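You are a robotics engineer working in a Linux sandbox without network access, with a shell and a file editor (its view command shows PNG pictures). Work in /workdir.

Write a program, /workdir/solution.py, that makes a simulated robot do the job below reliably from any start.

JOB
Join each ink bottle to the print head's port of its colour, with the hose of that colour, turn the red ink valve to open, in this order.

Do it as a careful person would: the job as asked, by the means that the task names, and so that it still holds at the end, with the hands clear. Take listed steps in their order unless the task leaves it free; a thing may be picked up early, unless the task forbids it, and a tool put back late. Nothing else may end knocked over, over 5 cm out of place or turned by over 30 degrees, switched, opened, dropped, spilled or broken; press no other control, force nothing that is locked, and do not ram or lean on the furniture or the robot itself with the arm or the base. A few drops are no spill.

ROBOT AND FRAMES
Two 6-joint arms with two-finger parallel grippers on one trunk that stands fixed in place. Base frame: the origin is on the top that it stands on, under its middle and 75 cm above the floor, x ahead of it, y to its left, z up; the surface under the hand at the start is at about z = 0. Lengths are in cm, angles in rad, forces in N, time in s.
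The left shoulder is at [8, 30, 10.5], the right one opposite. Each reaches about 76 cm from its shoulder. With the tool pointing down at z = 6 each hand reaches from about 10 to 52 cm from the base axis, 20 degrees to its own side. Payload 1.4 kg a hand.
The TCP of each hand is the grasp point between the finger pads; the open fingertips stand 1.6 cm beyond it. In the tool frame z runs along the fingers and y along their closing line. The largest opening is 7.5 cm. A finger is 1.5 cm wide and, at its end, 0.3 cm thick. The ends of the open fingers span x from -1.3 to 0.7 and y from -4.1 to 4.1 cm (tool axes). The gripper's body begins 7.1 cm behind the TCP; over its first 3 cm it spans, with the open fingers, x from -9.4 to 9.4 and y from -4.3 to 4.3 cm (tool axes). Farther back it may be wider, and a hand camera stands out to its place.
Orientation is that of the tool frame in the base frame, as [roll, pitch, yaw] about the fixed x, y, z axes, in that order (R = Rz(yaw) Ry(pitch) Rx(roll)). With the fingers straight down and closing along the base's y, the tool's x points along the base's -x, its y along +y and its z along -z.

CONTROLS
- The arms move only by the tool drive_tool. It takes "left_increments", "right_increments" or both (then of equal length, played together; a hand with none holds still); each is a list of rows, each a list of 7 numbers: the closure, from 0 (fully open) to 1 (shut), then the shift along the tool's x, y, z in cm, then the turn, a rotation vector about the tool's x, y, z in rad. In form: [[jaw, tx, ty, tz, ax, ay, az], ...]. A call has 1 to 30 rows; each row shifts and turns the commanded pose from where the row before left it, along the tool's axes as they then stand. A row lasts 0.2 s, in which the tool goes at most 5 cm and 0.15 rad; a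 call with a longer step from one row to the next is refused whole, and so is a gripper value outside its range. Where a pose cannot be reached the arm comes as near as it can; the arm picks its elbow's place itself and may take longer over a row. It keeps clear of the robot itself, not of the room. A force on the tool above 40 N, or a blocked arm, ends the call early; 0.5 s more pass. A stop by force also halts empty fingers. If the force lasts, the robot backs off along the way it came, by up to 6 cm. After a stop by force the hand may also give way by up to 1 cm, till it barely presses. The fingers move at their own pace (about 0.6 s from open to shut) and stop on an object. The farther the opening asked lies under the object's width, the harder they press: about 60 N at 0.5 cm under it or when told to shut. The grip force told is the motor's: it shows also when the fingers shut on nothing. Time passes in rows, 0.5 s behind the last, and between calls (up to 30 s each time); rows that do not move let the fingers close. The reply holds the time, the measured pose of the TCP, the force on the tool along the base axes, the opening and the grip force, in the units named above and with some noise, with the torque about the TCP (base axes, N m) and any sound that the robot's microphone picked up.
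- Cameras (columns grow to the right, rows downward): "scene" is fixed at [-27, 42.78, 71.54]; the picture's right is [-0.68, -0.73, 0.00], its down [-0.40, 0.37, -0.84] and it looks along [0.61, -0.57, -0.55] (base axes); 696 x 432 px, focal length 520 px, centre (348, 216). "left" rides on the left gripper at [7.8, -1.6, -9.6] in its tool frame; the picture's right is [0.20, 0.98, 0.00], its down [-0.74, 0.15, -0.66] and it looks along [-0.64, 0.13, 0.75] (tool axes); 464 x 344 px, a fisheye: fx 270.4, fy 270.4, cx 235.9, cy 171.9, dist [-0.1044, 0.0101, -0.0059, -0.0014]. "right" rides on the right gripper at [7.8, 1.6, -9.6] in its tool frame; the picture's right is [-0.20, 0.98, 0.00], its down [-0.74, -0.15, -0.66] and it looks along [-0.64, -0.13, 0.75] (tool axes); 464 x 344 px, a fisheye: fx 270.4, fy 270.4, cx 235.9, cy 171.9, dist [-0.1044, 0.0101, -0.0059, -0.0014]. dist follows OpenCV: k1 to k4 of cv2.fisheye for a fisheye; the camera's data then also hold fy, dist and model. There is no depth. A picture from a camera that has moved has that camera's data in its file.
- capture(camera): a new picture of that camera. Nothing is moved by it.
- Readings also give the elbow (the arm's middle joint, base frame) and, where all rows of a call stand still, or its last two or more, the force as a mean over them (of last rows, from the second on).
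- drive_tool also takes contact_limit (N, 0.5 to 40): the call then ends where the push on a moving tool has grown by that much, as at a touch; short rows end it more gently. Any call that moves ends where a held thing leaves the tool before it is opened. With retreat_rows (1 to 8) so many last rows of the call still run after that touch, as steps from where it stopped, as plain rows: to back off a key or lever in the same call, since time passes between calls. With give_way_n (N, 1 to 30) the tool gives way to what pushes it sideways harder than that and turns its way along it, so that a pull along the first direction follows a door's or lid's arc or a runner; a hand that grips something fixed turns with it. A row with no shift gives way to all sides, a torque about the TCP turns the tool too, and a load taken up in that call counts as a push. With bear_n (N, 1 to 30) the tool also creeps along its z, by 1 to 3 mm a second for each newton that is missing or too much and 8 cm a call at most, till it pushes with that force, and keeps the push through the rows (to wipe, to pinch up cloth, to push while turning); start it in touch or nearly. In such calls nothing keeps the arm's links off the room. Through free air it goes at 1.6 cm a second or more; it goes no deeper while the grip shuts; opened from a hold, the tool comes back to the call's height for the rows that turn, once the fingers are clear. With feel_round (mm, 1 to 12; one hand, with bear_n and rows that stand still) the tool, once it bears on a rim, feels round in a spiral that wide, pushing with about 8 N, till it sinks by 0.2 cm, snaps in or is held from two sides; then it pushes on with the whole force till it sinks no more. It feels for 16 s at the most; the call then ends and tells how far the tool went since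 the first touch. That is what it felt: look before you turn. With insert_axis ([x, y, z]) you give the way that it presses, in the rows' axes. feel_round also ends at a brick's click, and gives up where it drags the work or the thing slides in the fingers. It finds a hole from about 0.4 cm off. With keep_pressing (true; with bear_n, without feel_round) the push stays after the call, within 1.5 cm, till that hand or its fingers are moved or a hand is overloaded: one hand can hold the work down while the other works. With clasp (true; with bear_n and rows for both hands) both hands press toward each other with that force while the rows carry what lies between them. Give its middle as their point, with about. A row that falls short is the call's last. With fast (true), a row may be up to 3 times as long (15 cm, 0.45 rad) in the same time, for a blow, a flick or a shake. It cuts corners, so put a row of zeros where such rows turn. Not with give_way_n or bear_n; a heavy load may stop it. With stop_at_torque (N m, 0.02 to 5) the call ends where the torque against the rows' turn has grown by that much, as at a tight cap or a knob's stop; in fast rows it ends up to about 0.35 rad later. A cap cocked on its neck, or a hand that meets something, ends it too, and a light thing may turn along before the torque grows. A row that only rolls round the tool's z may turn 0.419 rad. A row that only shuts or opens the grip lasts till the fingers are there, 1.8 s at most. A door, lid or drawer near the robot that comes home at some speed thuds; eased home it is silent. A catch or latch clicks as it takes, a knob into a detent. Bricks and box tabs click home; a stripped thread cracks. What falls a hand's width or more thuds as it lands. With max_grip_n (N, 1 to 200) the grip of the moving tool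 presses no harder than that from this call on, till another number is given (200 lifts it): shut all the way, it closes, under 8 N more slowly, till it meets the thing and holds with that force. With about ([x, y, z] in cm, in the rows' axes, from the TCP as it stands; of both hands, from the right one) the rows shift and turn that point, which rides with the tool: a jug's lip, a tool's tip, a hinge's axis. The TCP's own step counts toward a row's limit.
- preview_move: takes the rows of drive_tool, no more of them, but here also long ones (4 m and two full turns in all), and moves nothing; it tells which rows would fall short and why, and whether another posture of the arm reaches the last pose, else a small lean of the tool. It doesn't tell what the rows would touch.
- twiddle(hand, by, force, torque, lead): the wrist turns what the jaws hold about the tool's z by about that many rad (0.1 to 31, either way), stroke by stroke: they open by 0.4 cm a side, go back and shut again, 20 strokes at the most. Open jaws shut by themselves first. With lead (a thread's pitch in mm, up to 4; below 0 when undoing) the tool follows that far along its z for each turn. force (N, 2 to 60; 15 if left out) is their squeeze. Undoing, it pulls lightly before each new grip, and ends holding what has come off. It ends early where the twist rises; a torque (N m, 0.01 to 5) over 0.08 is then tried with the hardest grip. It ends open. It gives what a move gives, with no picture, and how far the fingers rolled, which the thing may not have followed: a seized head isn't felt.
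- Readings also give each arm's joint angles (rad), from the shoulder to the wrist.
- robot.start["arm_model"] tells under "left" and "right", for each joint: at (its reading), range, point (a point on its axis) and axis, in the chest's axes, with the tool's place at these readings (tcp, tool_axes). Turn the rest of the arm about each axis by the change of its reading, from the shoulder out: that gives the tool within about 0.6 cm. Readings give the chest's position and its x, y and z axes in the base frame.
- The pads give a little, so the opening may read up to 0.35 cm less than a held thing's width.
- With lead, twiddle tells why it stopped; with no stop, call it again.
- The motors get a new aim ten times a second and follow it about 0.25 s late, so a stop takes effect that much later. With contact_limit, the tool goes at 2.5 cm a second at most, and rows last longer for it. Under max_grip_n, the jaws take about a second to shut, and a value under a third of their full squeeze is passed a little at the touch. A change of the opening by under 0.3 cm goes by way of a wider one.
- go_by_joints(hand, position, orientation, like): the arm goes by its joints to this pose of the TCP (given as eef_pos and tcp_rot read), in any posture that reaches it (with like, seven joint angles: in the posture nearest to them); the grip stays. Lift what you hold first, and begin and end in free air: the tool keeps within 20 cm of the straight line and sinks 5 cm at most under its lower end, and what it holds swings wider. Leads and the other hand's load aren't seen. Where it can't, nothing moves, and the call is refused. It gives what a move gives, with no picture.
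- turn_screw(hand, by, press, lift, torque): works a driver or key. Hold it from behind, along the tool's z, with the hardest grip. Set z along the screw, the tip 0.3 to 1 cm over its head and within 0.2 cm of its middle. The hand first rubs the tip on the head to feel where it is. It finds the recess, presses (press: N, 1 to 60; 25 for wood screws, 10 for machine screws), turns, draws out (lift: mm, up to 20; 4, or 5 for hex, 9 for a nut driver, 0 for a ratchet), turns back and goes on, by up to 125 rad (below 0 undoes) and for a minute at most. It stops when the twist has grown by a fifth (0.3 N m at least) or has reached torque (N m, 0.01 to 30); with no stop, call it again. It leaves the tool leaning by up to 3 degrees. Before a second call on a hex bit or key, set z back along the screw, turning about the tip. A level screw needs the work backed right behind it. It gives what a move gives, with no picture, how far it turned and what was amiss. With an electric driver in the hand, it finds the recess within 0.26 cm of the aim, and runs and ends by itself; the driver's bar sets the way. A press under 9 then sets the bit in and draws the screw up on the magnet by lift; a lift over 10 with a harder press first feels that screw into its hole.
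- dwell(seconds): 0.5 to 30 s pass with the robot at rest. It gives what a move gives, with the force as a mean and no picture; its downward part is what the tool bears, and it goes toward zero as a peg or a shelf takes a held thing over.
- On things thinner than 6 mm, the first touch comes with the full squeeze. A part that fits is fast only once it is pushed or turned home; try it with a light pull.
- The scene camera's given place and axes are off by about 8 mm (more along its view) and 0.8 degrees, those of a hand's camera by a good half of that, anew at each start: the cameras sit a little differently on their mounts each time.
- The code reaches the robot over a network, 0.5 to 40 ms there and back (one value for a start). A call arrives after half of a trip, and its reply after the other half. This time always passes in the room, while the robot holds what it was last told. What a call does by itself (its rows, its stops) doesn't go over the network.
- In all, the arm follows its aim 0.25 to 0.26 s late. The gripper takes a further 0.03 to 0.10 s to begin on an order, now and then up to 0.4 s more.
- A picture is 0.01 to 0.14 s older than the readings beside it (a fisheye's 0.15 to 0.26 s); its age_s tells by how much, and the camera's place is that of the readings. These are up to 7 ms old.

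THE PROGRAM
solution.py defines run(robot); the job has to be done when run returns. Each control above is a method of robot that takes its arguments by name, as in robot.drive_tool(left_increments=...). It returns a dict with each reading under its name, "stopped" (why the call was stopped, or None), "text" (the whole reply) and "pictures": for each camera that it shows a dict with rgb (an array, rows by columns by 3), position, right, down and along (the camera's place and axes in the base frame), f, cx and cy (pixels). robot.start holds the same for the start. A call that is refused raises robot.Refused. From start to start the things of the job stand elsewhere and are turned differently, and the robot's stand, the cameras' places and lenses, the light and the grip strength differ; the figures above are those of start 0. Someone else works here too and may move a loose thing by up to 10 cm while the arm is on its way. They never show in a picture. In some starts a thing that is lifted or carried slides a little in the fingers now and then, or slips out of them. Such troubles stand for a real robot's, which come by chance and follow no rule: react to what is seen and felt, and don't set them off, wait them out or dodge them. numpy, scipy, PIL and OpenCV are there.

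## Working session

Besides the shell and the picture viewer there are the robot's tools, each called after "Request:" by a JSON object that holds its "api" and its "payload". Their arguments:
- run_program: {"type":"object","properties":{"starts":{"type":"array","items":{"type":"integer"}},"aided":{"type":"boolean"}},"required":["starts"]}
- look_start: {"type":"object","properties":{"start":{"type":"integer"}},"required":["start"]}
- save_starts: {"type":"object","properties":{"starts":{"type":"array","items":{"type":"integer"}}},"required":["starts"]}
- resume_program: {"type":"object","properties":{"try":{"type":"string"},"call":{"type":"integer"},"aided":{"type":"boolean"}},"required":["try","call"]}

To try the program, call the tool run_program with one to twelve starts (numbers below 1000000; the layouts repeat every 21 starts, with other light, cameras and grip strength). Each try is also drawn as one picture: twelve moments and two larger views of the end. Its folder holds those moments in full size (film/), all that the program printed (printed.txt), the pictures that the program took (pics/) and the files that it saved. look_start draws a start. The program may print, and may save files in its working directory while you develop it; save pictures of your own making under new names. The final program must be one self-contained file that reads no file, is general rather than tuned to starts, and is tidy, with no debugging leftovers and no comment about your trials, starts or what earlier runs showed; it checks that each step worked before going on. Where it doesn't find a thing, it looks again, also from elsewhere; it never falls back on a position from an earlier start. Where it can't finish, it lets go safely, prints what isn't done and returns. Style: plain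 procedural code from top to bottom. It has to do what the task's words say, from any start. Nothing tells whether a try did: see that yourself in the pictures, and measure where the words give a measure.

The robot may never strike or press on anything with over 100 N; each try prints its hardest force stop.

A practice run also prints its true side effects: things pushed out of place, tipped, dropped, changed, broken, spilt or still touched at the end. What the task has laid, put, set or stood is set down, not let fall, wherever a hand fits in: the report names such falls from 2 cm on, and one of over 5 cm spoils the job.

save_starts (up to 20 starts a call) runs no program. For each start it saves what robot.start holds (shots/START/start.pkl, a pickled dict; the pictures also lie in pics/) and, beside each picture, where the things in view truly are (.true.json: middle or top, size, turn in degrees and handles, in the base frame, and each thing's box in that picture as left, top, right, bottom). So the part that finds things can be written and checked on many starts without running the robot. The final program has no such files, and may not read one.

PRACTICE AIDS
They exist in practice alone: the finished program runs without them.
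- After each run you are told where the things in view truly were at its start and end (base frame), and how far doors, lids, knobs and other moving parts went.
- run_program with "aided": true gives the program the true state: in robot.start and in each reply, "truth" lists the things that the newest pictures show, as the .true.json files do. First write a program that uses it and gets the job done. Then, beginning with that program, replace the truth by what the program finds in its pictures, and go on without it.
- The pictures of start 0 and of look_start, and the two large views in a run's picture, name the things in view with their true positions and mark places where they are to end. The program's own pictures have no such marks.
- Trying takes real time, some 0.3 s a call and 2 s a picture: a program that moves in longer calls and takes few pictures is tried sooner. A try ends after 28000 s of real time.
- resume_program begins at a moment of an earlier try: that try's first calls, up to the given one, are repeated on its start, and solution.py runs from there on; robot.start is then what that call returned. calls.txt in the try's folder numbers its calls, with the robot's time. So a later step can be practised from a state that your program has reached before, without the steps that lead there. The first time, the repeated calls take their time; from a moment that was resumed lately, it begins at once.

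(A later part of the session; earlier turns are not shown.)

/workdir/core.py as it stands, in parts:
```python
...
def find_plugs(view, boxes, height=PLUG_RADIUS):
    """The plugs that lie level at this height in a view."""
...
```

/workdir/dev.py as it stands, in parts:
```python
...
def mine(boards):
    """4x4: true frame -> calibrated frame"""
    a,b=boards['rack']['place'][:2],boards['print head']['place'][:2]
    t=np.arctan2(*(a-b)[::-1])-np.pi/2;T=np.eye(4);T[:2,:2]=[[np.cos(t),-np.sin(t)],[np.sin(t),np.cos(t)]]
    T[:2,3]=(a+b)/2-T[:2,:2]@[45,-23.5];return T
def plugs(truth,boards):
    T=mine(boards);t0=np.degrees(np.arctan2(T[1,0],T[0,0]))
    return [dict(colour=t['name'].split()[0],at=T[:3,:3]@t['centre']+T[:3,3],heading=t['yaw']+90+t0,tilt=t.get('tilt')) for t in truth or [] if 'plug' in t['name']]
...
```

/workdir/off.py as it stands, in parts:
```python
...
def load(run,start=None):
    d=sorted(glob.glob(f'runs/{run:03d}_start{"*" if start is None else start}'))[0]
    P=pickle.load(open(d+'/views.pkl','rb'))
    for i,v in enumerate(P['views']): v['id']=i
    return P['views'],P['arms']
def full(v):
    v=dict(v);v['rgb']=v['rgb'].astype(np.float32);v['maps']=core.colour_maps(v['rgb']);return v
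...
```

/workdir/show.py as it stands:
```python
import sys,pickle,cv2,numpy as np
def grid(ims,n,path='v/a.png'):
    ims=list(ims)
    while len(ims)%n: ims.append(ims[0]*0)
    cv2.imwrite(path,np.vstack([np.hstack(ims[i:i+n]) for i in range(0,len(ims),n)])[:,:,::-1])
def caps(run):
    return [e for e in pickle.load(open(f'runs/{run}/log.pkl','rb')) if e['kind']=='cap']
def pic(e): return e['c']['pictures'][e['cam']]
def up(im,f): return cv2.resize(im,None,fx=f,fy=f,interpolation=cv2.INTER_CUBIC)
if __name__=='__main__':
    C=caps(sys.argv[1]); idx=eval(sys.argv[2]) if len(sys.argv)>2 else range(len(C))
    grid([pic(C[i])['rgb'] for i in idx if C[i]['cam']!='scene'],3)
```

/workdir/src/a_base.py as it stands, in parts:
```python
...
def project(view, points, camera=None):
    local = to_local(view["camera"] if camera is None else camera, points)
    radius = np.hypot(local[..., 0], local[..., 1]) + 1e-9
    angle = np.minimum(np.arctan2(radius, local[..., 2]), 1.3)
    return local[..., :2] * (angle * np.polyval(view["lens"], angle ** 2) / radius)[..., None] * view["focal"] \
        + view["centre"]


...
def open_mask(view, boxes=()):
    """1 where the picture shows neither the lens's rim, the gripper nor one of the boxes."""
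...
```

View /workdir/v/a.png

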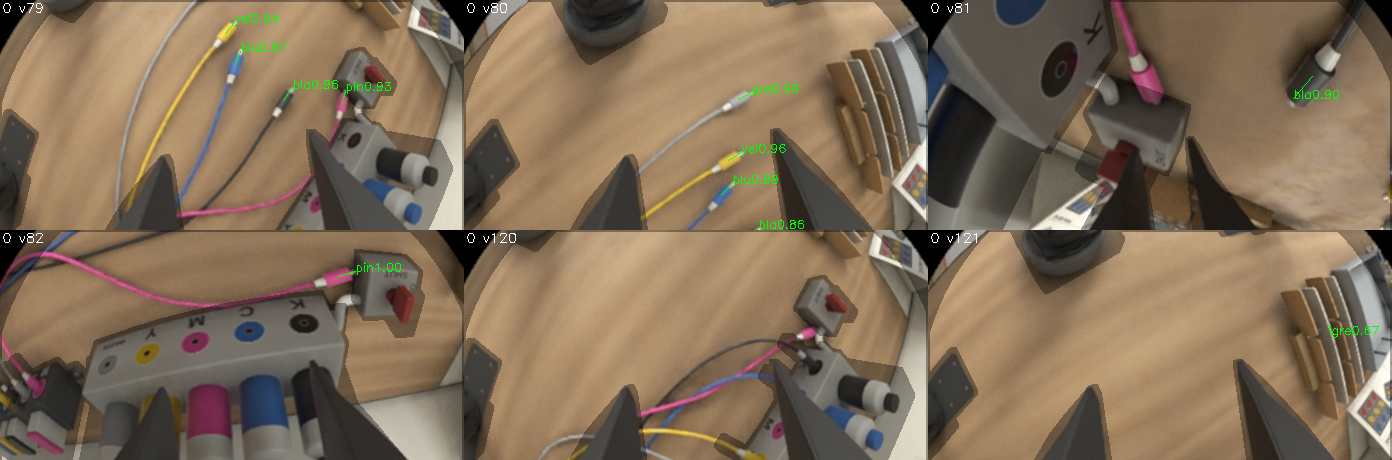

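```bash
cd /workdir && cat evalp.py mock.py ed.py; python3 summ.py 23 7 all | cut -c1-330
```

```text
from off import *
import dev,time,sys,os
R=[];F=[];M=[]
def ev(run,s,first=22):
    V,A=load(run,s)
    for v in V[first:]:
        if v['opening']<2: continue
        v=full(v);T=dev.plugs(v['truth'],v['boards']);P=[p for p in find_plugs(v,v['boxes']) if p['at'][0]>4 and p['at'][1]<21];sh=open_mask(v,v['boxes'])
        for p in P:
            t=min(T,key=lambda t:np.linalg.norm(t['at']-p['at']),default=None)
            if t is None or np.linalg.norm((t['at']-p['at'])[:2])>1.2 or t['colour']!=p['colour']: F.append((s,v['id'],p));continue
            t['hit']=1;d=p['at']-t['at'];R.append(dict(p,s=s,id=v['id'],da=d@direction(p['heading']),dl=d@direction(p['heading']+90),dh=(p['heading']-t['heading']+90)%180-90,d=d))
        for t in T:
            o=t['at']+grid([-2.5,0,2.5],[-.3,.3])@direction(t['heading']+np.array([0,90]))
            if 'hit' not in t and t['at'][2]<2 and sample(v,sh,o).min()>.9 and np.linalg.norm(t['at']-v['camera'][:3,3])<1.7*v['camera'][2,3]: M.append((s,v['id'],t['colour'],t['at']))
if __name__=='__main__':
    for s in (3,7,10,13): ev(15,s)
    for c in COLOURS:
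        r=[x for x in R if x['colour']==c];print(c,len(r),*['%s %s'%(k,np.percentile([x[k] for x in r],[0,50,100])) for k in('score','body','collar','hose','light','da','dl','dh')])
    for s,i,p in F: print('FALSE',s,i,p['colour'],p['at'],*['%s %.2f'%(k,p[k]) for k in('score','body','collar','hose','flanks','light')])
    print('MISS',M)
from off import *
import core,sys
class Rob:
    class Refused(Exception): pass
    def __init__(s): s.start=ST
    def preview_move(s,**k): return dict(text='ok')
ST=pickle.load(open('shots/1/start.pkl','rb'))
MIN=[9];SNAP=[1];ROWS=[0]
def msend(arm,aims):
    h=arm['hand'];arm['reply']=dict(arm['reply'],text='snap' if SNAP[0] else '',**{h+'_grip_width':max(arm['opening'],1.15)});arm['aim']=aims[-1]
f0=core.follow
def mfollow(arm,path,*a,**k):
    assert np.abs(np.diff([true_joints(arm)]+list(path),axis=0)).max()<.35,'jump'
    MIN[0]=min(MIN[0],clearance(arm,path,max(arm['opening'],1.2)));ROWS[0]+=len(path)+3
    lead=arm['lead'].copy();f0(arm,path,*a,**k);arm['lead']=lead;arm['reply'][arm['hand']+'_joint angles']=np.insert(path[-1]-arm['errors'][:6],2,0)
core.send=msend;core.follow=mfollow;core.look=lambda arm:{};core.measure_grip=lambda v,g:g;core.LOG=lambda *a:None
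def fs(arm,views,near,heading,width):
    s=near*[1,1,0]+grid(np.arange(-12,13),np.arange(-12,13),[0]);return s[np.argsort(np.linalg.norm(s-near,axis=1))]
core.free_spots=fs;core.calibrate=lambda *a:None
def cs(*a): core.DEV['col']=[];return [0.,0.]
core.collar_shift=cs
def setup(e,hand='right'):
    arm=make_arm(Rob(),hand);arm['aim']=read_pose(arm);arm['errors'][3:6]=np.radians(e);m=robot_boxes(arm)[0][0][:3,3]
    B={'rack':dict(BOARDS['rack'],name='rack',side=1,valve=np.array([-2,19,0]),place=m+[45,-8.5,0],colours=COLOURS,joined=set()),'print head':dict(BOARDS['print head'],name='print head',side=-1,place=m+[45,-38.5,0],colours=('pink','grey','black','yellow','blue'),joined=set())}
    note_boxes(arm,B.values())
    return arm,B,m
def one(e,x,y,h,c,seated=(),attempt=0):
    arm,B,m=setup(e);MIN[0]=9;ROWS[0]=0;b,o=(B['rack'],B['print head'])[::1 if y>-24 else -1];info=[]
    core.find_plugs=lambda *a:[dict(at=m+[x,y,.65],heading=h,colour=c,score=.9,crowding=0,range=20)]
    core.LOG=lambda *a:info.append(' '.join(map(str,a[-3:])).replace('open ','').replace('side ','s').replace(' True','').replace('False','UNFIT')) if a[0]=='close look' else None
    b['joined']=set(seated)-{c};o['joined']={c} if y>-24 else set();note_boxes(arm,B.values())
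    try:
        handle_plug(arm,b,o,attempt,[]);r=''
        if c in b['joined']: push_home(arm,port_frame(b,c),.3)
    except Trouble as t: r=str(t).upper()
    return '(%g %g %g) %s%s c%.1f'%(x,y,h,r,info[0] if info else '',MIN[0])
def fixed(e):
    o=[]
    def T(n,f):
        try: f()
        except Trouble as t: o.append(n+': '+str(t))
    arm,B,m=setup(e);T('park',lambda:park(arm));T('feel',lambda:feel_table(arm,B));o.append(len(arm['touches']))
    for b in B.values():
        T('over',lambda:look_over(arm,b));core.find_plugs=lambda *a:[]
        for k in range(4): T('search',lambda:search(arm,b,k))
        o.append(sum(can_take(arm,[hand_pose(to_world(board_frame(b['place']),np.array([-s[0],s[1],s[2]])),*s[3:])],2) for s in STATIONS))
    arm,B,m=setup(e,'left');b=B['rack'];o.append(sum(can_take(arm,[hand_pose(to_world(board_frame(b['place']),np.array([-s[0],s[1],s[2]])),*s[3:])],2) for s in STATIONS))
    hs=iter([0,-90]);core.paddle_footprint=lambda *a:to_world(level_frame(m+[43,10.5,0],next(hs)),grid([-1.9,1.1],[-.4,.4],[0]))
    T('valve',lambda:open_valve(arm,dict(pivot=m+[43,10.5,0],heading=0)));T('lpark',lambda:park(arm))
    return o
C=[(43.4,-41.8,-76),(46,-56.9,-81),(12.5,-41,-101),(10,-48,-95),(43,-45,-67),(22,-45,-126),(27.6,-60,-81),(8,12,93),(10,5,109),(42.5,0,90),(41.5,4.5,85),(39,12,76),(38,17,80),(23.8,-1.2,160),(43.5,-1,50),(44,-3,80),(40,6,75)]
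if __name__=='__main__':
    for e in eval(sys.argv[1]):
        print(e,fixed(e));r=[one(e,*p,COLOURS[n%5]) for n,p in enumerate(C)];print('   ','; '.join(x for x in r if not any(e) or 'REACH' in x or 'THERE' in x))
A='src/a_base.py';B='src/b_calib.py';C='src/c_plugs.py';D='src/d_hand.py';E='src/e_valve.py';Z='src/z_run.py'
def sub(f,a,b):
    s=open(f).read();assert s.count(a)==1,(f,a,s.count(a));open(f,'w').write(s.replace(a,b))
def fn(f,name,new):
    """replace a whole top-level function"""
    import re
    s=open(f).read();m=re.search(r'^def %s\(.*?(?=\n\n\n|\n*\Z)'%name,s,re.S|re.M);open(f,'w').write(s[:m.start()]+new.strip('\n')+s[m.end():])
runs/023_start7/dev.txt
  v47 pin (35 -41 275) .00 [-.5 .07 .04] 1.16 L37.5 T[-.17 .02 .03]90 SNAP
  v53 bla (27 -54 269) .00 [-.38 .08 .08] 1.16 L37.0 T[-.25 .02 .02]89 SNAP
  v59 gre (20 -54 269) .00 [-.34 -.01 .17] 1.14 L36.9 T[-.18 .02 .09]89 SNAP
  v65 yel (18 -37 265) .00 [-.32 -.28 .09] 1.16 L37.8 T[-.16 .04 -.01]90 SNAP
  v71 blu (10 -43 268) .12 s20 [-.41 .21 .61] 1.12 L37.3 T[-.16 .1 -.04]89 SNAP
  v77 pin (31 16 99) .00 [-.57 -.09 .42] 1.16 L37.0 T[-.31 .03 .07]89 SNAP
  v83 bla (27 4 57) .00 [-1.04 .14 .07] 1.13 L34.7 | put down [31.66 3.27
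  v88 bla (31 3 54) .00 [-1.11 -.03 .01] 1.13 L33.3 | put down [26.82 3.95
  v93 gre (22 7 83) .00 [-.92 .1 .11] 1.14 L39.9 T[-.57 .12 .29]92 MISS L40.7 T[-.38 .01 .21]93 MISS L42.8 T[-.04 .07 .18]95 SNAP
  v103 yel (16 -2 84) .00 [-.95 -.09 .03] 1.16 L37.1 T[-.32 .03 .09]90 MISS L36.9 T[-.27 .09 .01]90 MISS L36.9 T[-.21 -.01 -.03]90 SNAP
  v113 blu (18 -5 79) .00 [-.89 .02 .06] 1.14 L36.8 T[-.25 -.04 -.05]89 MISS L36.6 T[-.11 -.1 -. ]88 MISS L39.7 T[-.17 .11 .12]90 SNAP
  v123 bla (26 4 64) .00 UNFIT [-.16 -.02 -.05] 1.18 | put down [30.23 3.41
  v127 bla (30 3 57) .00 [-1.04 -.08 .08] 1.16 L36.4 T[-.2 .1 .09]90 MISS L33.7 | put down [25.32 4.03
  v134 bla (25 4 65) .00 UNFIT [-.13 -.2 -.09] 1.16 | put down [28.74 3.32
  v138 bla (28 3 64) .00 o1.7 UNFIT [-3.89 -.13 -.09] .29 | put down [24.94 4.1
  v142 bla (25 4 69) .00 UNFIT [-.07 -.13 .12] 1.14 | put down [27.64 1.4
  v146 bla (27 1 63) .00 [-.9 -.03 .01] 1.14 L35.9 T[-.29 .01 .1 ]89 MISS L35.5 | put down [23.58 2.53
  v153 bla (23 4 61) .00 o1.7 UNFIT [-3.89 .09 -.06] .29 | put down [27.28 3.42
  v157 bla (27 3 64) .00 o1.7 UNFIT [-3.93 -.09 -.11] .3 | put down [23.48 4.07
  v161 bla (23 4 74) .00 o1.7 UNFIT [-3.94 -.31 -.09] .3 | put down [27.18 3.41
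  v165 bla (27 3 66) .00 [-.87 -.27 .06] 1.16 L36.7 T[-.38 -.04 .13]90 MISS L35.2 T[-.26 . . ]88 MISS L35.0 T[-.18 .08 .08]88 MISS | put down [23.47 5.12
  v176 bla (23 5 70) .00 o1.7 UNFIT [-4. -.21 -.07] .33 | put down [26.14 2.63
  v180 bla (26 3 63) .00 [-.62 -.21 .07] 1.14 L34.7 T[-.28 .07 .11]89 SNAP | check rack {'black': .05, 'blue': .04, 'pink': .03, 'yellow': .0, 'grey': .13} | DONE | 1342s real 2433 cpu 50
```

```bash
cd /workdir && grep -n "v7[5-9]\|v8[0-9]\|v9[0-9]\|v10[0-9]" runs/023_start7/dev.txt | cut -c1-250 | head -70; python3 - <<'E'
from off import *
V,A=load(23,7)
for i in list(range(44,130,3)):
    s=V[i]['state'];print(i,np.degrees(s['lead'][0]),np.degrees(s['lead'][1]))
E
```

```text
69:[c250 v76 403s] seen [('pink', [31.0, 16.0], 99, 0.96, 0.0), ('black', [29.0, 5.0], 86, 0.98, 0.0), ('grey', [22.0, 8.0], 89, 0.96, 0.0), ('blue', [19.0, -1.0], 91, 0.99, 0.01), ('yellow', [16.0, 1.0], 102, 0.97, 0.0)]
70:[c254 v77 409s] close look pink [31.02 15.61  0.65] 99.0 score 1.00 crowd 0.00 moved 0.12 open 2.5 True side 0
71:[c257 v77 414s] shut [-0.57 -0.09  0.42] 1.16
72:[c260 v78 421s] grip [ 0.1   0.04  0.1  -1.32  0.  ] edges 1.27 collar 1.82
73:[c260 v78 421s]   truth-mine [-0.26  0.09  0.07] tilt 91 mine 1.2
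74:[c260 v78 421s] held lean 37.0 [-0.71 -0.02 -0.29]
75:[c261 v78 425s] run-up [ 0.09 -0.06  0.49]
76:[c262 v78 428s] run-up [-0.08  0.06  0.3 ]
77:[c263 v78 431s] run-up [-0.01  0.14  0.36]
78:[c264 v78 434s] run-up [0.01 0.05 0.38]
79:[c265 v79 434s]   truth-mine [-0.31  0.03  0.07] tilt 89 mine -0.1
80:[c266 v79 439s] pushed [ 1.34 -0.03  0.04] [-2.2 -0.6 -2.1] SNAP
81:[c274 v82 451s] seen [('black', [27.0, 4.0], 57, 0.98, 0.0), ('grey', [22.0, 7.0], 85, 0.97, 0.0), ('blue', [19.0, -1.0], 91, 0.99, 0.04), ('yellow', [16.0, 1.0], 102, 0.98, 0.0)]
82:[c278 v83 457s] close look black [27.49  3.69  0.65] 57.0 score 1.00 crowd 0.00 moved 0.03 open 2.5 True side 0
83:[c281 v83 461s] shut [-1.04  0.14  0.07] 1.13
84:[c284 v84 466s] grip [ 0.34  0.    0.02 -2.44  0.18] edges 1.09 collar 1.78
85:[c284 v84 466s]   truth-mine [-0.2   0.02  0.06] tilt 90 mine 2.0
86:[c284 v84 466s] held lean 34.7 [-1.39  0.03 -0.48]
87:[c285 v84 466s] put down [31.66  3.27  0.  ] 74.81474077790003
88:[c295 v87 487s] seen [('black', [31.0, 3.0], 54, 0.97, 0.0), ('grey', [22.0, 7.0], 83, 0.98, 0.0), ('yellow', [16.0, 1.0], 102, 0.97, 0.0), ('blue', [19.0, -1.0], 92, 0.99, 0.24)]
89:[c299 v88 493s] close look black [31.05  2.77  0.65] 54.0 score 1.00 crowd 0.00 moved 0.08 open 2.5 True side 0
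90:[c302 v88 497s] shut [-1.11 -0.03  0.01] 1.13
91:[c305 v89 502s] grip [ 0.28  0.06 -0.04 -3.43  0.95] edges 1.13 collar 1.68
92:[c305 v89 502s]   truth-mine [-0.32 -0.06 -0.02] tilt 90 mine 3.0
93:[c305 v89 502s] held lean 33.3 [-1.39 -0.03 -0.51]
94:[c306 v89 502s] put down [26.82  3.95  0.  ] 74.81474077790003
95:[c316 v92 523s] seen [('black', [26.0, 4.0], 61, 0.97, 0.0), ('grey', [22.0, 7.0], 83, 0.96, 0.0), ('yellow', [16.0, 1.0], 103, 0.97, 0.0), ('blue', [19.0, -1.0], 92, 0.99, 0.21)]
96:[c320 v93 530s] close look grey [21.98  7.29  0.65] 83.0 score 0.97 crowd 0.00 moved 0.13 open 2.5 True side 0
97:[c323 v93 534s] shut [-0.92  0.1   0.11] 1.14
98:[c326 v94 541s] grip [ 0.44  0.   -0.07  2.43 -0.75] edges 0.95 collar 1.58
99:[c326 v94 541s]   truth-mine [-0.5   0.17  0.34] tilt 90 mine -3.1
100:[c326 v94 541s] held lean 39.9 [-1.29  0.05 -0.33]
101:[c327 v94 544s] run-up [-0.11 -0.02  0.25]
102:[c328 v94 547s] run-up [-0.08 -0.03  0.03]
103:[c329 v95 547s]   truth-mine [-0.57  0.12  0.29] tilt 92 mine -0.7
104:[c330 v95 552s] pushed [ 0.68 -0.02  0.23] [-6.4 -0.3  0.3] no snap
105:[c331 v95 554s] pushed [-2.48 -0.23 -0.17] [ 1.8  0.  -0.4] no snap
106:[c333 v96 555s] grip [ 0.34  0.1   0.17  0.75 -0.93] edges 0.98 collar 1.65
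107:[c333 v96 555s]   truth-mine [-0.36  0.03  0.29] tilt 92 mine -1.9
108:[c333 v96 555s] held lean 40.7 [-1.17 -0.01 -0.38]
109:[c334 v96 559s] run-up [-0.07 -0.02  0.19]
110:[c335 v96 562s] run-up [-0.11  0.02  0.23]
111:[c336 v96 565s] run-up [-0.1  -0.08  0.13]
112:[c337 v96 568s] run-up [-0.07 -0.    0.2 ]
113:[c338 v97 568s]   truth-mine [-0.38  0.01  0.21] tilt 93 mine -0.4
114:[c339 v97 573s] pushed [ 0.58 -0.06  0.15] [-4.   0.5  0.1] no snap
115:[c340 v97 575s] pushed [-2.56 -0.24 -0.19] [ 2.3 -0.4  0.6] no snap
116:[c342 v98 577s] grip [ 0.03 -0.04  0.07  2.07  0.38] edges 0.97 collar 1.72
117:[c342 v98 577s]   truth-mine [0.11 0.   0.19] tilt 93 mine -3.1
118:[c342 v98 577s] held lean 42.8 [-0.72  0.02 -0.41]
119:[c343 v98 580s] run-up [-0.13 -0.09  0.11]
120:[c344 v98 583s] run-up [-0.14 -0.09  0.14]
121:[c345 v98 586s] run-up [-0.08  0.1   0.2 ]
122:[c346 v98 589s] run-up [-0.11  0.02  0.05]
123:[c347 v99 589s]   truth-mine [-0.04  0.07  0.18] tilt 95 mine -0.8
124:[c348 v99 594s] pushed [ 0.98 -0.22 -0.16] [-2.3  0.2 -1.7] SNAP
125:[c356 v102 607s] seen [('black', [26.0, 4.0], 65, 0.97, 0.0), ('yellow', [16.0, -2.0], 86, 0.98, 0.0), ('blue', [18.0, -5.0], 77, 0.97, 0.09)]
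126:[c360 v103 613s] close look yellow [16.   -2.13  0.65] 84.0 score 0.98 crowd 0.00 moved 0.15 open 2.5 True side 0
127:[c363 v103 617s] shut [-0.95 -0.09  0.03] 1.16
128:[c366 v104 624s] grip [ 0.16 -0.02 -0.08 -0.2  -0.2 ] edges 1.27 collar 1.85
129:[c366 v104 624s]   truth-mine [-0.24  0.01  0.12] tilt 90 mine -0.1
130:[c366 v104 624s] held lean 37.1 [-1.07  0.04 -0.49]
131:[c367 v104 627s] run-up [-0.04 -0.06  0.25]
132:[c368 v104 630s] run-up [-0.05 -0.06  0.32]
133:[c369 v104 633s] run-up [-0.02 -0.07  0.29]
134:[c370 v104 636s] run-up [-0.06  0.06  0.34]
135:[c371 v105 636s]   truth-mine [-0.32  0.03  0.09] tilt 90 mine -0.3
136:[c372 v105 641s] pushed [0.44 0.01 0.17] [-5.4 -1.4 -1.8] no snap
137:[c373 v105 643s] pushed [-2.6  -0.24 -0.25] [ 2.2  1.1 -0.4] no snap
138:[c375 v106 645s] grip [ 0.22  0.09  0.19 -0.2  -0.18] edges 1.23 collar 1.84
44 [-0.43 -0.57 -0.25 -1.04 -0.38 -0.17] [0.25 0.37 0.94 0.01 0.38 0.42]
47 [-0.52 -0.57 -0.25 -0.93 -0.38 -0.17] [0.22 0.3  0.9  0.01 0.41 0.31]
50 [-0.52 -0.68 -0.14 -0.78 -0.42 -0.2 ] [0.24 0.24 0.67 0.01 0.41 0.45]
53 [-0.61 -0.68 -0.14 -0.74 -0.42 -0.35] [0.18 0.29 0.67 0.01 0.39 0.45]
56 [-0.53 -0.84 -0.31 -0.73 -0.35 -0.39] [0.23 0.27 0.67 0.23 0.46 0.41]
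59 [-0.54 -0.72 -0.31 -0.69 -0.35 -0.36] [0.26 0.27 0.71 0.23 0.59 0.41]
62 [-0.49 -0.71 -0.49 -0.62 -0.43 -0.45] [0.28 0.25 0.71 0.19 0.58 0.41]
65 [-0.66 -0.73 -0.49 -0.52 -0.43 -0.45] [0.51 0.25 0.86 0.19 0.71 0.63]
68 [-0.39 -0.66 -0.31 -0.68 -0.43 -0.33] [0.19 0.35 0.86 0.22 0.38 0.36]
71 [-0.43 -0.45 -0.31 -0.69 -0.43 -0.26] [0.17 0.35 0.78 0.22 0.44 0.36]
74 [-0.53 -0.78  0.   -1.12 -0.47 -0.5 ] [0.17 0.63 0.78 0.   0.34 0.35]
77 [-0.53 -0.78  0.   -1.12 -0.47 -0.38] [0.29 0.64 1.24 0.   0.3  0.35]
80 [-0.37 -0.7   0.   -1.12 -0.46 -0.26] [0.3  0.91 1.47 0.   0.51 0.54]
83 [-0.37 -0.7   0.   -1.12 -0.46 -0.12] [0.32 0.97 1.93 0.   0.54 0.54]
86 [-0.32 -0.77  0.   -1.12 -0.31 -0.28] [0.32 0.9  2.   0.   0.62 0.72]
89 [-0.32 -0.71  0.   -1.12 -0.31 -0.41] [0.26 0.89 2.   0.   0.59 0.71]
92 [-0.4  -0.76  0.   -1.12 -0.32 -0.48] [0.26 0.89 2.   0.   0.59 0.65]
95 [-0.39 -0.55  0.   -1.12 -0.26 -0.36] [0.29 0.85 1.91 0.   0.54 0.51]
98 [-0.37 -0.49  0.   -1.12 -0.14 -0.39] [0.34 0.85 2.   0.   0.79 0.36]
101 [-0.64 -0.57  0.   -1.12 -0.29 -0.52] [0.17 0.69 2.   0.   0.79 0.13]
104 [-0.57 -0.51  0.   -1.12 -0.29 -0.29] [0.29 0.64 2.   0.   0.56 0.28]
107 [-0.49 -0.5   0.   -1.12 -0.36 -0.51] [0.1  0.63 2.   0.   0.39 0.14]
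110 [-0.63 -0.79  0.   -1.12 -0.46 -0.39] [0.23 0.81 2.   0.   0.58 0.06]
113 [-0.63 -0.69  0.   -1.12 -0.46 -0.31] [0.4  0.81 2.   0.   0.56 0.06]
116 [-0.4  -0.56  0.   -1.12 -0.26 -0.25] [0.33 0.75 1.94 0.   0.62 0.42]
119 [-0.4  -0.51  0.   -1.12 -0.25 -0.34] [0.12 0.79 1.82 0.   0.62 0.22]
122 [-0.46 -0.73  0.   -1.12 -0.32 -0.34] [0.27 0.56 1.98 0.   0.62 0.33]
125 [-0.29 -1.03  0.   -1.12 -0.29 -0.37] [0.26 0.34 2.   0.   0.65 0.49]
128 [-0.38 -0.8   0.   -1.12 -0.29 -0.34] [0.22 0.58 2.   0.   0.65 0.51]
```

```bash
cd /workdir && python3 - <<'E'
from off import *
for r,s in [(23,0),(23,1),(23,5),(23,8),(23,11),(23,12),(23,13),(22,3),(22,6),(22,9),(22,10),(23,7)]:
    V,A=load(r,s)
    print(s,' '.join('%+.1f/%+.1f'%tuple(np.degrees(V[i]['state']['lead'].mean(0))[[2,3]]) for i in range(20,min(len(V)-7,125),7)))
E
grep -n "" runs/023_start7/calls.txt | sed -n 222,250p | cut -c1-260
```

```text
0 -0.0/-0.1 -0.2/-0.0 +0.1/-0.1 +0.1/-0.2 +0.3/-0.3 +0.3/-0.3 +0.3/-0.5 +0.5/-0.5 +0.4/-0.6 +0.2/-0.3 +0.2/-0.3 +0.1/-0.2 -0.0/-0.2 -0.1/-0.3 +0.1/-0.5
1 -0.0/-0.0 -0.0/-0.1 -0.1/+0.2 -0.2/+0.1 -0.2/+0.2 -0.2/+0.3 -0.4/+0.4 -0.5/+0.4 -0.4/+0.3 +0.0/-0.1 +0.0/+0.0 +0.4/-0.3 -0.0/+0.0 -0.0/-0.1
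5 -0.0/-0.0 -0.2/+0.0 -0.3/+0.1 -0.2/-0.1 -0.2/+0.1 -0.3/+0.1 +0.0/+0.0 +0.0/+0.1 +0.1/+0.1 -0.3/+0.1 -0.4/+0.1 -0.1/-0.2 -0.1/-0.1
8 -0.0/-0.0 -0.1/-0.1 +0.1/-0.1 +0.2/-0.1 -0.0/-0.1 -0.1/-0.0 +0.0/+0.0 -0.2/-0.1 +0.1/-0.4 +0.4/-0.4 +0.4/-0.5 +0.4/-0.5 +0.5/-0.6 +0.7/-0.6
11 -0.1/-0.0 -0.2/-0.1 -0.1/-0.1 -0.1/-0.2 +0.1/-0.3 +0.2/-0.4 +0.4/-0.3 +0.4/-0.2 +0.4/-0.2 +0.6/-0.6 +0.8/-0.6 +0.8/-0.6 +0.7/-0.6 +0.6/-0.5
12 -0.0/-0.0 -0.2/+0.1 -0.1/+0.1 -0.2/-0.0 -0.1/+0.1 -0.0/+0.0 -0.3/+0.0 -0.2/+0.1 -0.1/-0.1 -0.1/-0.0 -0.1/+0.0 -0.1/+0.0 -0.1/-0.1 -0.2/-0.2 -0.2/-0.2
13 -0.1/-0.0 -0.2/+0.1 -0.0/+0.0 +0.0/-0.1 -0.1/-0.0 +0.1/-0.0 +0.1/-0.4 +0.2/-0.3 +0.1/-0.2 -0.0/-0.3 +0.2/-0.5 +0.3/-0.6 +0.3/-0.6 +0.5/-0.6 +0.3/-0.6
3 -0.0/-0.1 +0.0/-0.2 -0.0/-0.0 -0.1/-0.0 -0.0/+0.0 -0.2/+0.2 -0.2/+0.1 +0.1/-0.1 +0.1/-0.2 +0.0/-0.3 -0.2/-0.2 -0.2/-0.2 +0.1/+0.1 +0.1/-0.0 +0.2/-0.1
6 -0.1/+0.0 -0.0/-0.1 -0.1/-0.0 -0.2/-0.1 -0.1/-0.3 -0.1/-0.4 -0.2/-0.4 -0.4/-0.2 -0.4/-0.3 -0.3/-0.2 -0.7/-0.0 -0.6/+0.1 -0.7/+0.2 -0.6/+0.3
9 -0.1/-0.1 -0.1/-0.0 -0.1/-0.0 -0.2/+0.0 -0.3/+0.1 -0.3/+0.1 -0.2/+0.2 -0.1/+0.2 -0.1/+0.1 -0.2/-0.1 -0.1/-0.1 -0.1/+0.0 -0.2/+0.0 -0.1/+0.1 -0.1/+0.1
10 -0.1/-0.0 -0.1/-0.1 +0.0/-0.1 -0.2/-0.1 -0.3/+0.1 -0.3/+0.1 -0.2/+0.2 -0.5/+0.5 -0.3/+0.1 -0.1/-0.0 -0.1/+0.1 -0.1/-0.0 -0.3/-0.1 -0.3/+0.1 -0.1/+0.1
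7 -0.1/-0.0 -0.2/+0.0 -0.0/-0.1 -0.1/-0.1 +0.2/-0.3 +0.2/-0.3 +0.1/-0.2 +0.3/-0.2 +0.6/-0.6 +1.0/-0.6 +0.9/-0.6 +1.0/-0.6 +1.0/-0.6 +1.0/-0.6 +0.9/-0.6
222:222 356.9 s preview_move
223:223 356.9 s preview_move
224:224 356.9 s preview_move
225:225 356.9 s preview_move
226:226 356.9 s preview_move
227:227 357.0 s preview_move
228:228 361.7 s drive_tool
229:229 361.7 s capture
230:230 361.8 s preview_move
231:231 361.8 s preview_move
232:232 365.2 s drive_tool
233:233 366.3 s drive_tool
234:234 367.8 s drive_tool
235:235 373.0 s drive_tool
236:236 373.0 s capture
237:237 376.5 s drive_tool
238:238 379.6 s drive_tool
239:239 382.7 s drive_tool
240:240 385.9 s drive_tool
241:241 385.9 s capture
242:242 390.9 s drive_tool
243:243 392.0 s drive_tool
244:244 393.5 s drive_tool
245:245 398.1 s drive_tool
246:246 398.1 s capture
247:247 400.7 s drive_tool
248:248 400.7 s capture
249:249 403.2 s drive_tool
250:250 403.3 s capture
```

```bash
cd /workdir && python3 - <<'E'
from off import *
import dev
V,A=load(23,0)
last=None
for i,v in enumerate(V):
    if v['boards'] is None or v['hand']!='right': continue
    for t in v['truth'] or []:
        if 'plug' in t['name'] and 'pink' in t['name'] and t['centre'][1]>-20:
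            k=(tuple(np.round(t['centre'],0)))
            if k!=last: print(i,t['centre'],t['yaw'],t.get('tilt'));last=k
v=full(V[81]);print([ (b[0][:3,3],b[1],b[2]) for b in v['boxes'][-8:]],dev.mine(v['boards'])[:3,3])
print([(p['colour'],p['at'],p['heading'],p['score']) for p in find_plugs(v,[])])
ims=[]
for i in (81,82,122,123,128,127):
    v=full(V[i]);p=[t for t in dev.plugs(V[81 if i<100 else 122]['truth'],v['boards']) if t['colour']=='pink' and t['at'][1]>-20][0]
    c=project(v,p['at']);print(i,[(p['colour'],p['at'],p['heading'],round(p['score'],2)) for p in find_plugs(v,[]) if p['colour']=='pink'])
    m=open_mask(v,v['boxes']);im=(255*(V[i]['rgb']/255)**.8*(0.7+0.3*m[...,None])).astype(np.uint8)
    ims.append(cv2.resize(cv2.getRectSubPix(im,(110,90),tuple(map(float,c))),None,fx=4,fy=4,interpolation=cv2.INTER_CUBIC))
G(ims,3)
E
```

```text
24 [39.9, -1.9, 0.6] -174.0 90
48 [40.1, -1.4, 0.7] -169.0 90
64 [42.5, 5.3, 0.6] 16.0 90
66 [42.6, 5.3, 0.7] 17.0 90
95 [43.6, 5.4, 0.6] -26.0 90
99 [43.4, 5.5, 0.6] -37.0 90
113 [43.5, 5.6, 0.6] -34.0 90
[(array([ 44.16, -38.6 ,   0.  ]), array([  0., -10.,   0.]), array([ 7., 10.,  7.])), (array([ 44.16, -38.6 ,   0.  ]), array([  0.9, -10. ,   0. ]), array([ 7. , 10. , 10.8])), (array([ 44.16, -38.6 ,   0.  ]), array([  2. , -12.5,   0. ]), array([ 5.5, 12.5,  0.6])), (array([ 44.15, -31.  ,   4.  ]), array([-6. , -0.7, -0.7]), array([0. , 0.7, 0.7])), (array([ 44.17, -42.4 ,   4.  ]), array([-6. , -0.7, -0.7]), array([0. , 0.7, 0.7])), (array([ 44.15, -34.8 ,   4.  ]), array([-6. , -0.7, -0.7]), array([0. , 0.7, 0.7])), (array([ 44.18, -46.2 ,   4.  ]), array([-6. , -0.7, -0.7]), array([0. , 0.7, 0.7])), (array([ 44.16, -38.6 ,   4.  ]), array([-6. , -0.7, -0.7]), array([0. , 0.7, 0.7]))] [-0.89 -0.15  0.  ]
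[('pink', array([41.81,  5.4 ,  0.65]), np.float64(107.0), np.float32(0.96515584)), ('black', array([34.32, -0.32,  0.65]), np.float64(89.0), np.float32(0.8958205)), ('grey', array([45.74,  6.82,  0.65]), np.float64(290.0), np.float32(0.608328)), ('black', array([45.54,  9.83,  0.65]), np.float64(60.0), np.float32(0.6116656))]
81 [('pink', array([41.81,  5.4 ,  0.65]), np.float64(107.0), np.float32(0.97))]
82 [('pink', array([41.89,  5.34,  0.65]), np.float64(106.0), np.float32(1.0))]
122 [('pink', array([42.72,  5.56,  0.65]), np.float64(58.0), np.float32(0.95))]
123 [('pink', array([42.66,  5.66,  0.65]), np.float64(58.0), np.float32(0.76))]
128 []
127 [('pink', array([ 43.39, -30.57,   0.65]), np.float64(1.0), np.float32(0.85))]
```

View /workdir/v/a.png

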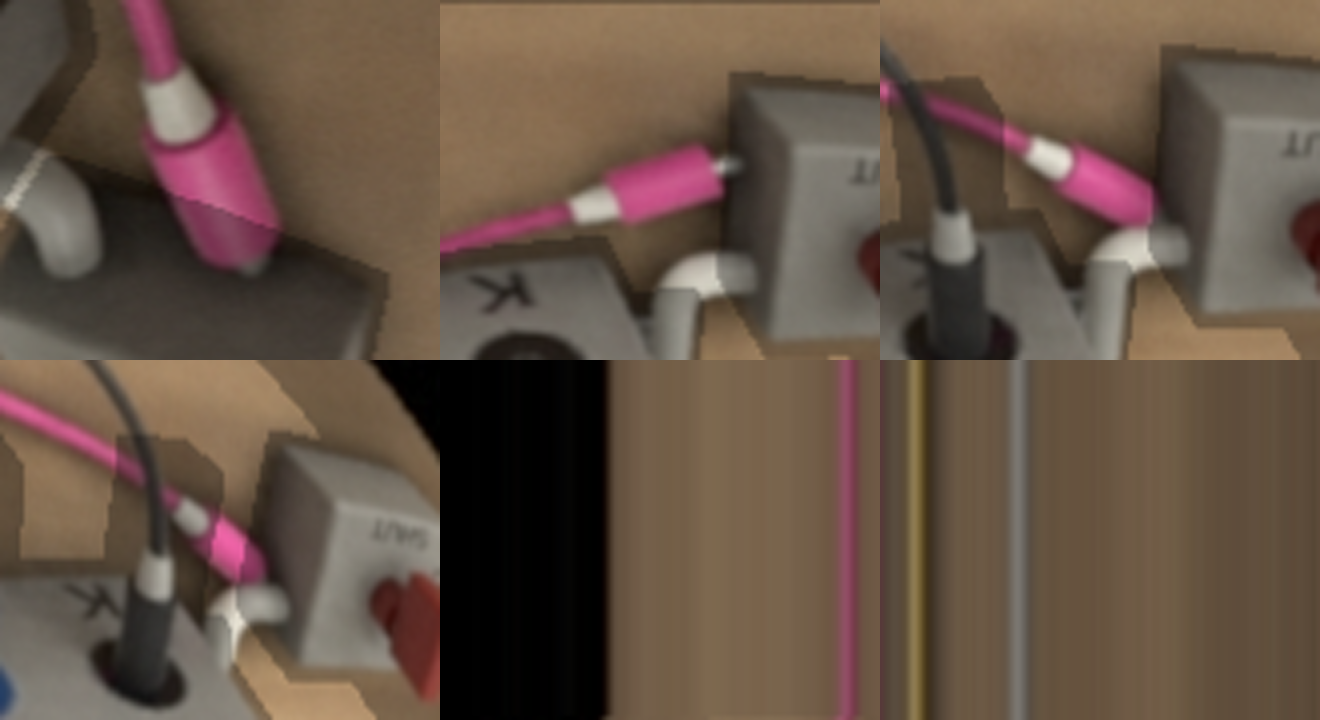

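```bash
cd /workdir && grep -v "collars\|run-up\|truth-mine\|grip \[\|held lean" runs/023_start12/dev.txt | grep -n "seen\|yellow\|preview\|PRINT" | cut -c1-330 | awk 'NR<=60' | awk '{k=$4; if(k=="preview"){n++; if(n>4) next}; print}'
```

```text
13:[c134 v46 196s] seen [('pink', [38.0, -42.0], 273, 0.99, 0.0), ('black', [33.0, -41.0], 293, 0.94, 0.0), ('blue', [27.0, -54.0], 268, 0.98, 0.0), ('grey', [23.0, -40.0], 268, 0.97, 0.0), ('yellow', [12.0, -40.0], 260, 0.85, 0.08)]
17:[c157 v52 240s] seen [('black', [32.0, -41.0], 287, 0.95, 0.0), ('blue', [27.0, -54.0], 268, 0.98, 0.0), ('grey', [23.0, -40.0], 268, 0.98, 0.0), ('yellow', [12.0, -40.0], 259, 0.88, 0.1)]
21:[c180 v58 284s] seen [('blue', [27.0, -54.0], 268, 0.96, 0.0), ('grey', [23.0, -40.0], 268, 0.97, 0.0), ('yellow', [12.0, -40.0], 258, 0.87, 0.1)]
25:[c202 v64 325s] seen [('grey', [23.0, -40.0], 267, 0.97, 0.0), ('yellow', [12.0, -40.0], 259, 0.88, 0.1)]
29:[c223 v70 363s] seen [('yellow', [12.0, -40.0], 260, 0.86, 0.07)]
30:[c224 v70 363s] preview right hand would fall short: row 6 (row 6: the arm would meet the robot's body; short by 3.5 cm and 0.122 rad; no clear posture reaches the last pose from here)
31:[c225 v70 363s] preview right hand would fall short: row 6 (row 6: the arm would meet the robot's body; short by 3.5 cm and 0.122 rad; no clear posture reaches the last pose from here)
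32:[c226 v70 363s] preview right hand would fall short: row 6 (row 6: the arm would meet the robot's body; short by 2.0 cm and 0.07 rad; no clear posture reaches the last pose from here)
33:[c227 v70 363s] preview right hand would fall short: row 6 (row 6: the arm would meet the robot's body; short by 2.0 cm and 0.07 rad; no clear posture reaches the last pose from here)
69:[c262 v70 363s] PRINT Trying again: no plug was found within reach
71:[c280 v78 394s] seen [('yellow', [12.0, -40.0], 259, 0.78, 0.14)]
```

```bash
cd /workdir && grep "preview" runs/023_start12/dev.txt | sed 's/.*fall short: //; s/short by.*//' | sort | uniq -c; grep "seen\|look yellow\|put down" runs/023_start12/dev.txt | cut -c1-150 | tail -22; cat runs/02[23]*/dev.txt | grep preview | sed 's/.*fall short: //; s/short by.*//' | sort | uniq -c; python3 - <<'E'
import json,glob
for s in range(21):
    f=glob.glob(f'/workdir/shots/{s}/pics/*scene*.true.json')
    if not f: print(s,'none');continue
    T=json.load(open(f[0]));T=T if isinstance(T,list) else T.get('things',T)
    P=[(t['name'].split()[0][:3],round(t['centre'][0],1),round(t['centre'][1],1),round((t['yaw']+90)%180)) for t in T if 'plug' in t['name']]
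    print(s,[p for p in P if p[1]<14 or p[1]>38])
E
```

```text
     66 row 5, 6 (row 5: the arm would meet the robot's body; 
    141 row 6 (row 6: the arm would meet the robot's body; 
[c134 v46 196s] seen [('pink', [38.0, -42.0], 273, 0.99, 0.0), ('black', [33.0, -41.0], 293, 0.94, 0.0), ('blue', [27.0, -54.0], 268, 0.98, 0.0), ('gr
[c157 v52 240s] seen [('black', [32.0, -41.0], 287, 0.95, 0.0), ('blue', [27.0, -54.0], 268, 0.98, 0.0), ('grey', [23.0, -40.0], 268, 0.98, 0.0), ('ye
[c180 v58 284s] seen [('blue', [27.0, -54.0], 268, 0.96, 0.0), ('grey', [23.0, -40.0], 268, 0.97, 0.0), ('yellow', [12.0, -40.0], 258, 0.87, 0.1)]
[c202 v64 325s] seen [('grey', [23.0, -40.0], 267, 0.97, 0.0), ('yellow', [12.0, -40.0], 259, 0.88, 0.1)]
[c223 v70 363s] seen [('yellow', [12.0, -40.0], 260, 0.86, 0.07)]
[c280 v78 394s] seen [('yellow', [12.0, -40.0], 259, 0.78, 0.14)]
[c335 v84 412s] seen [('yellow', [12.0, -40.0], 261, 0.93, 0.06)]
[c392 v92 443s] seen [('yellow', [12.0, -40.0], 261, 0.86, 0.06)]
[c448 v98 462s] seen [('yellow', [12.0, -40.0], 259, 0.8, 0.14)]
[c502 v101 476s] seen [('black', [37.0, 9.0], 75, 0.88, 0.0), ('pink', [32.0, 14.0], 99, 0.96, 0.01), ('blue', [28.0, 1.0], 86, 0.96, 0.02), ('yellow'
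[c523 v107 514s] seen [('pink', [32.0, 14.0], 99, 0.95, 0.01), ('blue', [28.0, 1.0], 86, 0.95, 0.01), ('yellow', [20.0, 15.0], 81, 0.9, 0.01)]
[c546 v113 560s] seen [('blue', [28.0, 1.0], 84, 0.96, 0.12), ('yellow', [20.0, 15.0], 80, 0.91, 0.0)]
[c569 v119 604s] seen [('yellow', [20.0, 15.0], 81, 0.91, 0.0)]
[c573 v120 609s] close look yellow [20.18 15.33  0.65] 81.0 score 1.00 crowd 0.00 moved 0.26 open 2.5 True side 0
[c593 v125 651s] seen []
[c611 v133 675s] seen [('grey', [25.0, 11.0], 88, 0.98, 0.0)]
[c644 v143 742s] seen [('yellow', [11.0, -47.0], 277, 0.89, 0.0)]
[c648 v144 748s] close look yellow [ 10.53 -47.52   0.65] 277.0 score 0.95 crowd 0.15 moved 0.24 open 2.5 True side 30
     68 row 5, 6 (row 5: the arm would meet the robot's body; 
    168 row 6 (row 6: the arm would meet the robot's body; 
0 [('gre', 13.0, -47.8, 85), ('blu', 40.1, -55.9, 97), ('pin', 39.9, -1.9, 96), ('pin', 46.0, -56.9, 99)]
1 []
2 []
3 [('gre', 10.8, 13.4, 93), ('gre', 13.8, -41.8, 94), ('blu', 43.4, -41.8, 104), ('pin', 39.7, -48.2, 103)]
4 [('blu', 39.7, -3.2, 88), ('pin', 41.2, -47.0, 102)]
5 [('bla', 40.3, -2.0, 83), ('pin', 43.0, -45.0, 113)]
6 [('blu', 42.5, -4.1, 86), ('blu', 38.7, -59.3, 87)]
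7 [('blu', 12.2, -42.9, 90)]
8 [('yel', 12.0, 12.3, 91), ('yel', 13.3, -43.1, 92), ('gre', 38.5, -37.7, 111), ('pin', 40.9, 0.6, 94), ('pin', 45.1, -54.6, 95)]
9 [('bla', 40.6, -43.3, 100)]
10 []
11 [('bla', 42.1, -2.1, 72), ('bla', 41.4, -57.0, 95)]
12 []
13 [('blu', 38.7, -3.6, 81)]
14 [('yel', 12.5, 17.3, 94), ('gre', 13.5, -48.0, 99), ('pin', 40.2, 0.4, 81)]
15 [('bla', 39.8, 1.2, 91), ('bla', 41.3, -54.2, 92)]
16 [('yel', 7.9, 16.4, 96), ('yel', 13.8, -38.7, 97), ('bla', 38.8, -57.6, 92)]
17 [('yel', 13.6, -49.8, 65), ('gre', 8.8, 8.2, 91), ('blu', 12.6, -41.4, 85), ('pin', 38.6, 0.9, 97), ('pin', 45.6, -54.0, 105)]
18 [('yel', 9.3, 9.6, 94), ('yel', 13.4, -45.6, 95), ('blu', 42.1, 2.3, 81), ('pin', 43.6, -56.0, 100)]
19 [('pin', 42.1, 3.1, 83)]
20 [('yel', 9.9, -49.6, 83), ('bla', 41.4, 0.8, 90), ('bla', 42.2, -54.6, 91)]
```

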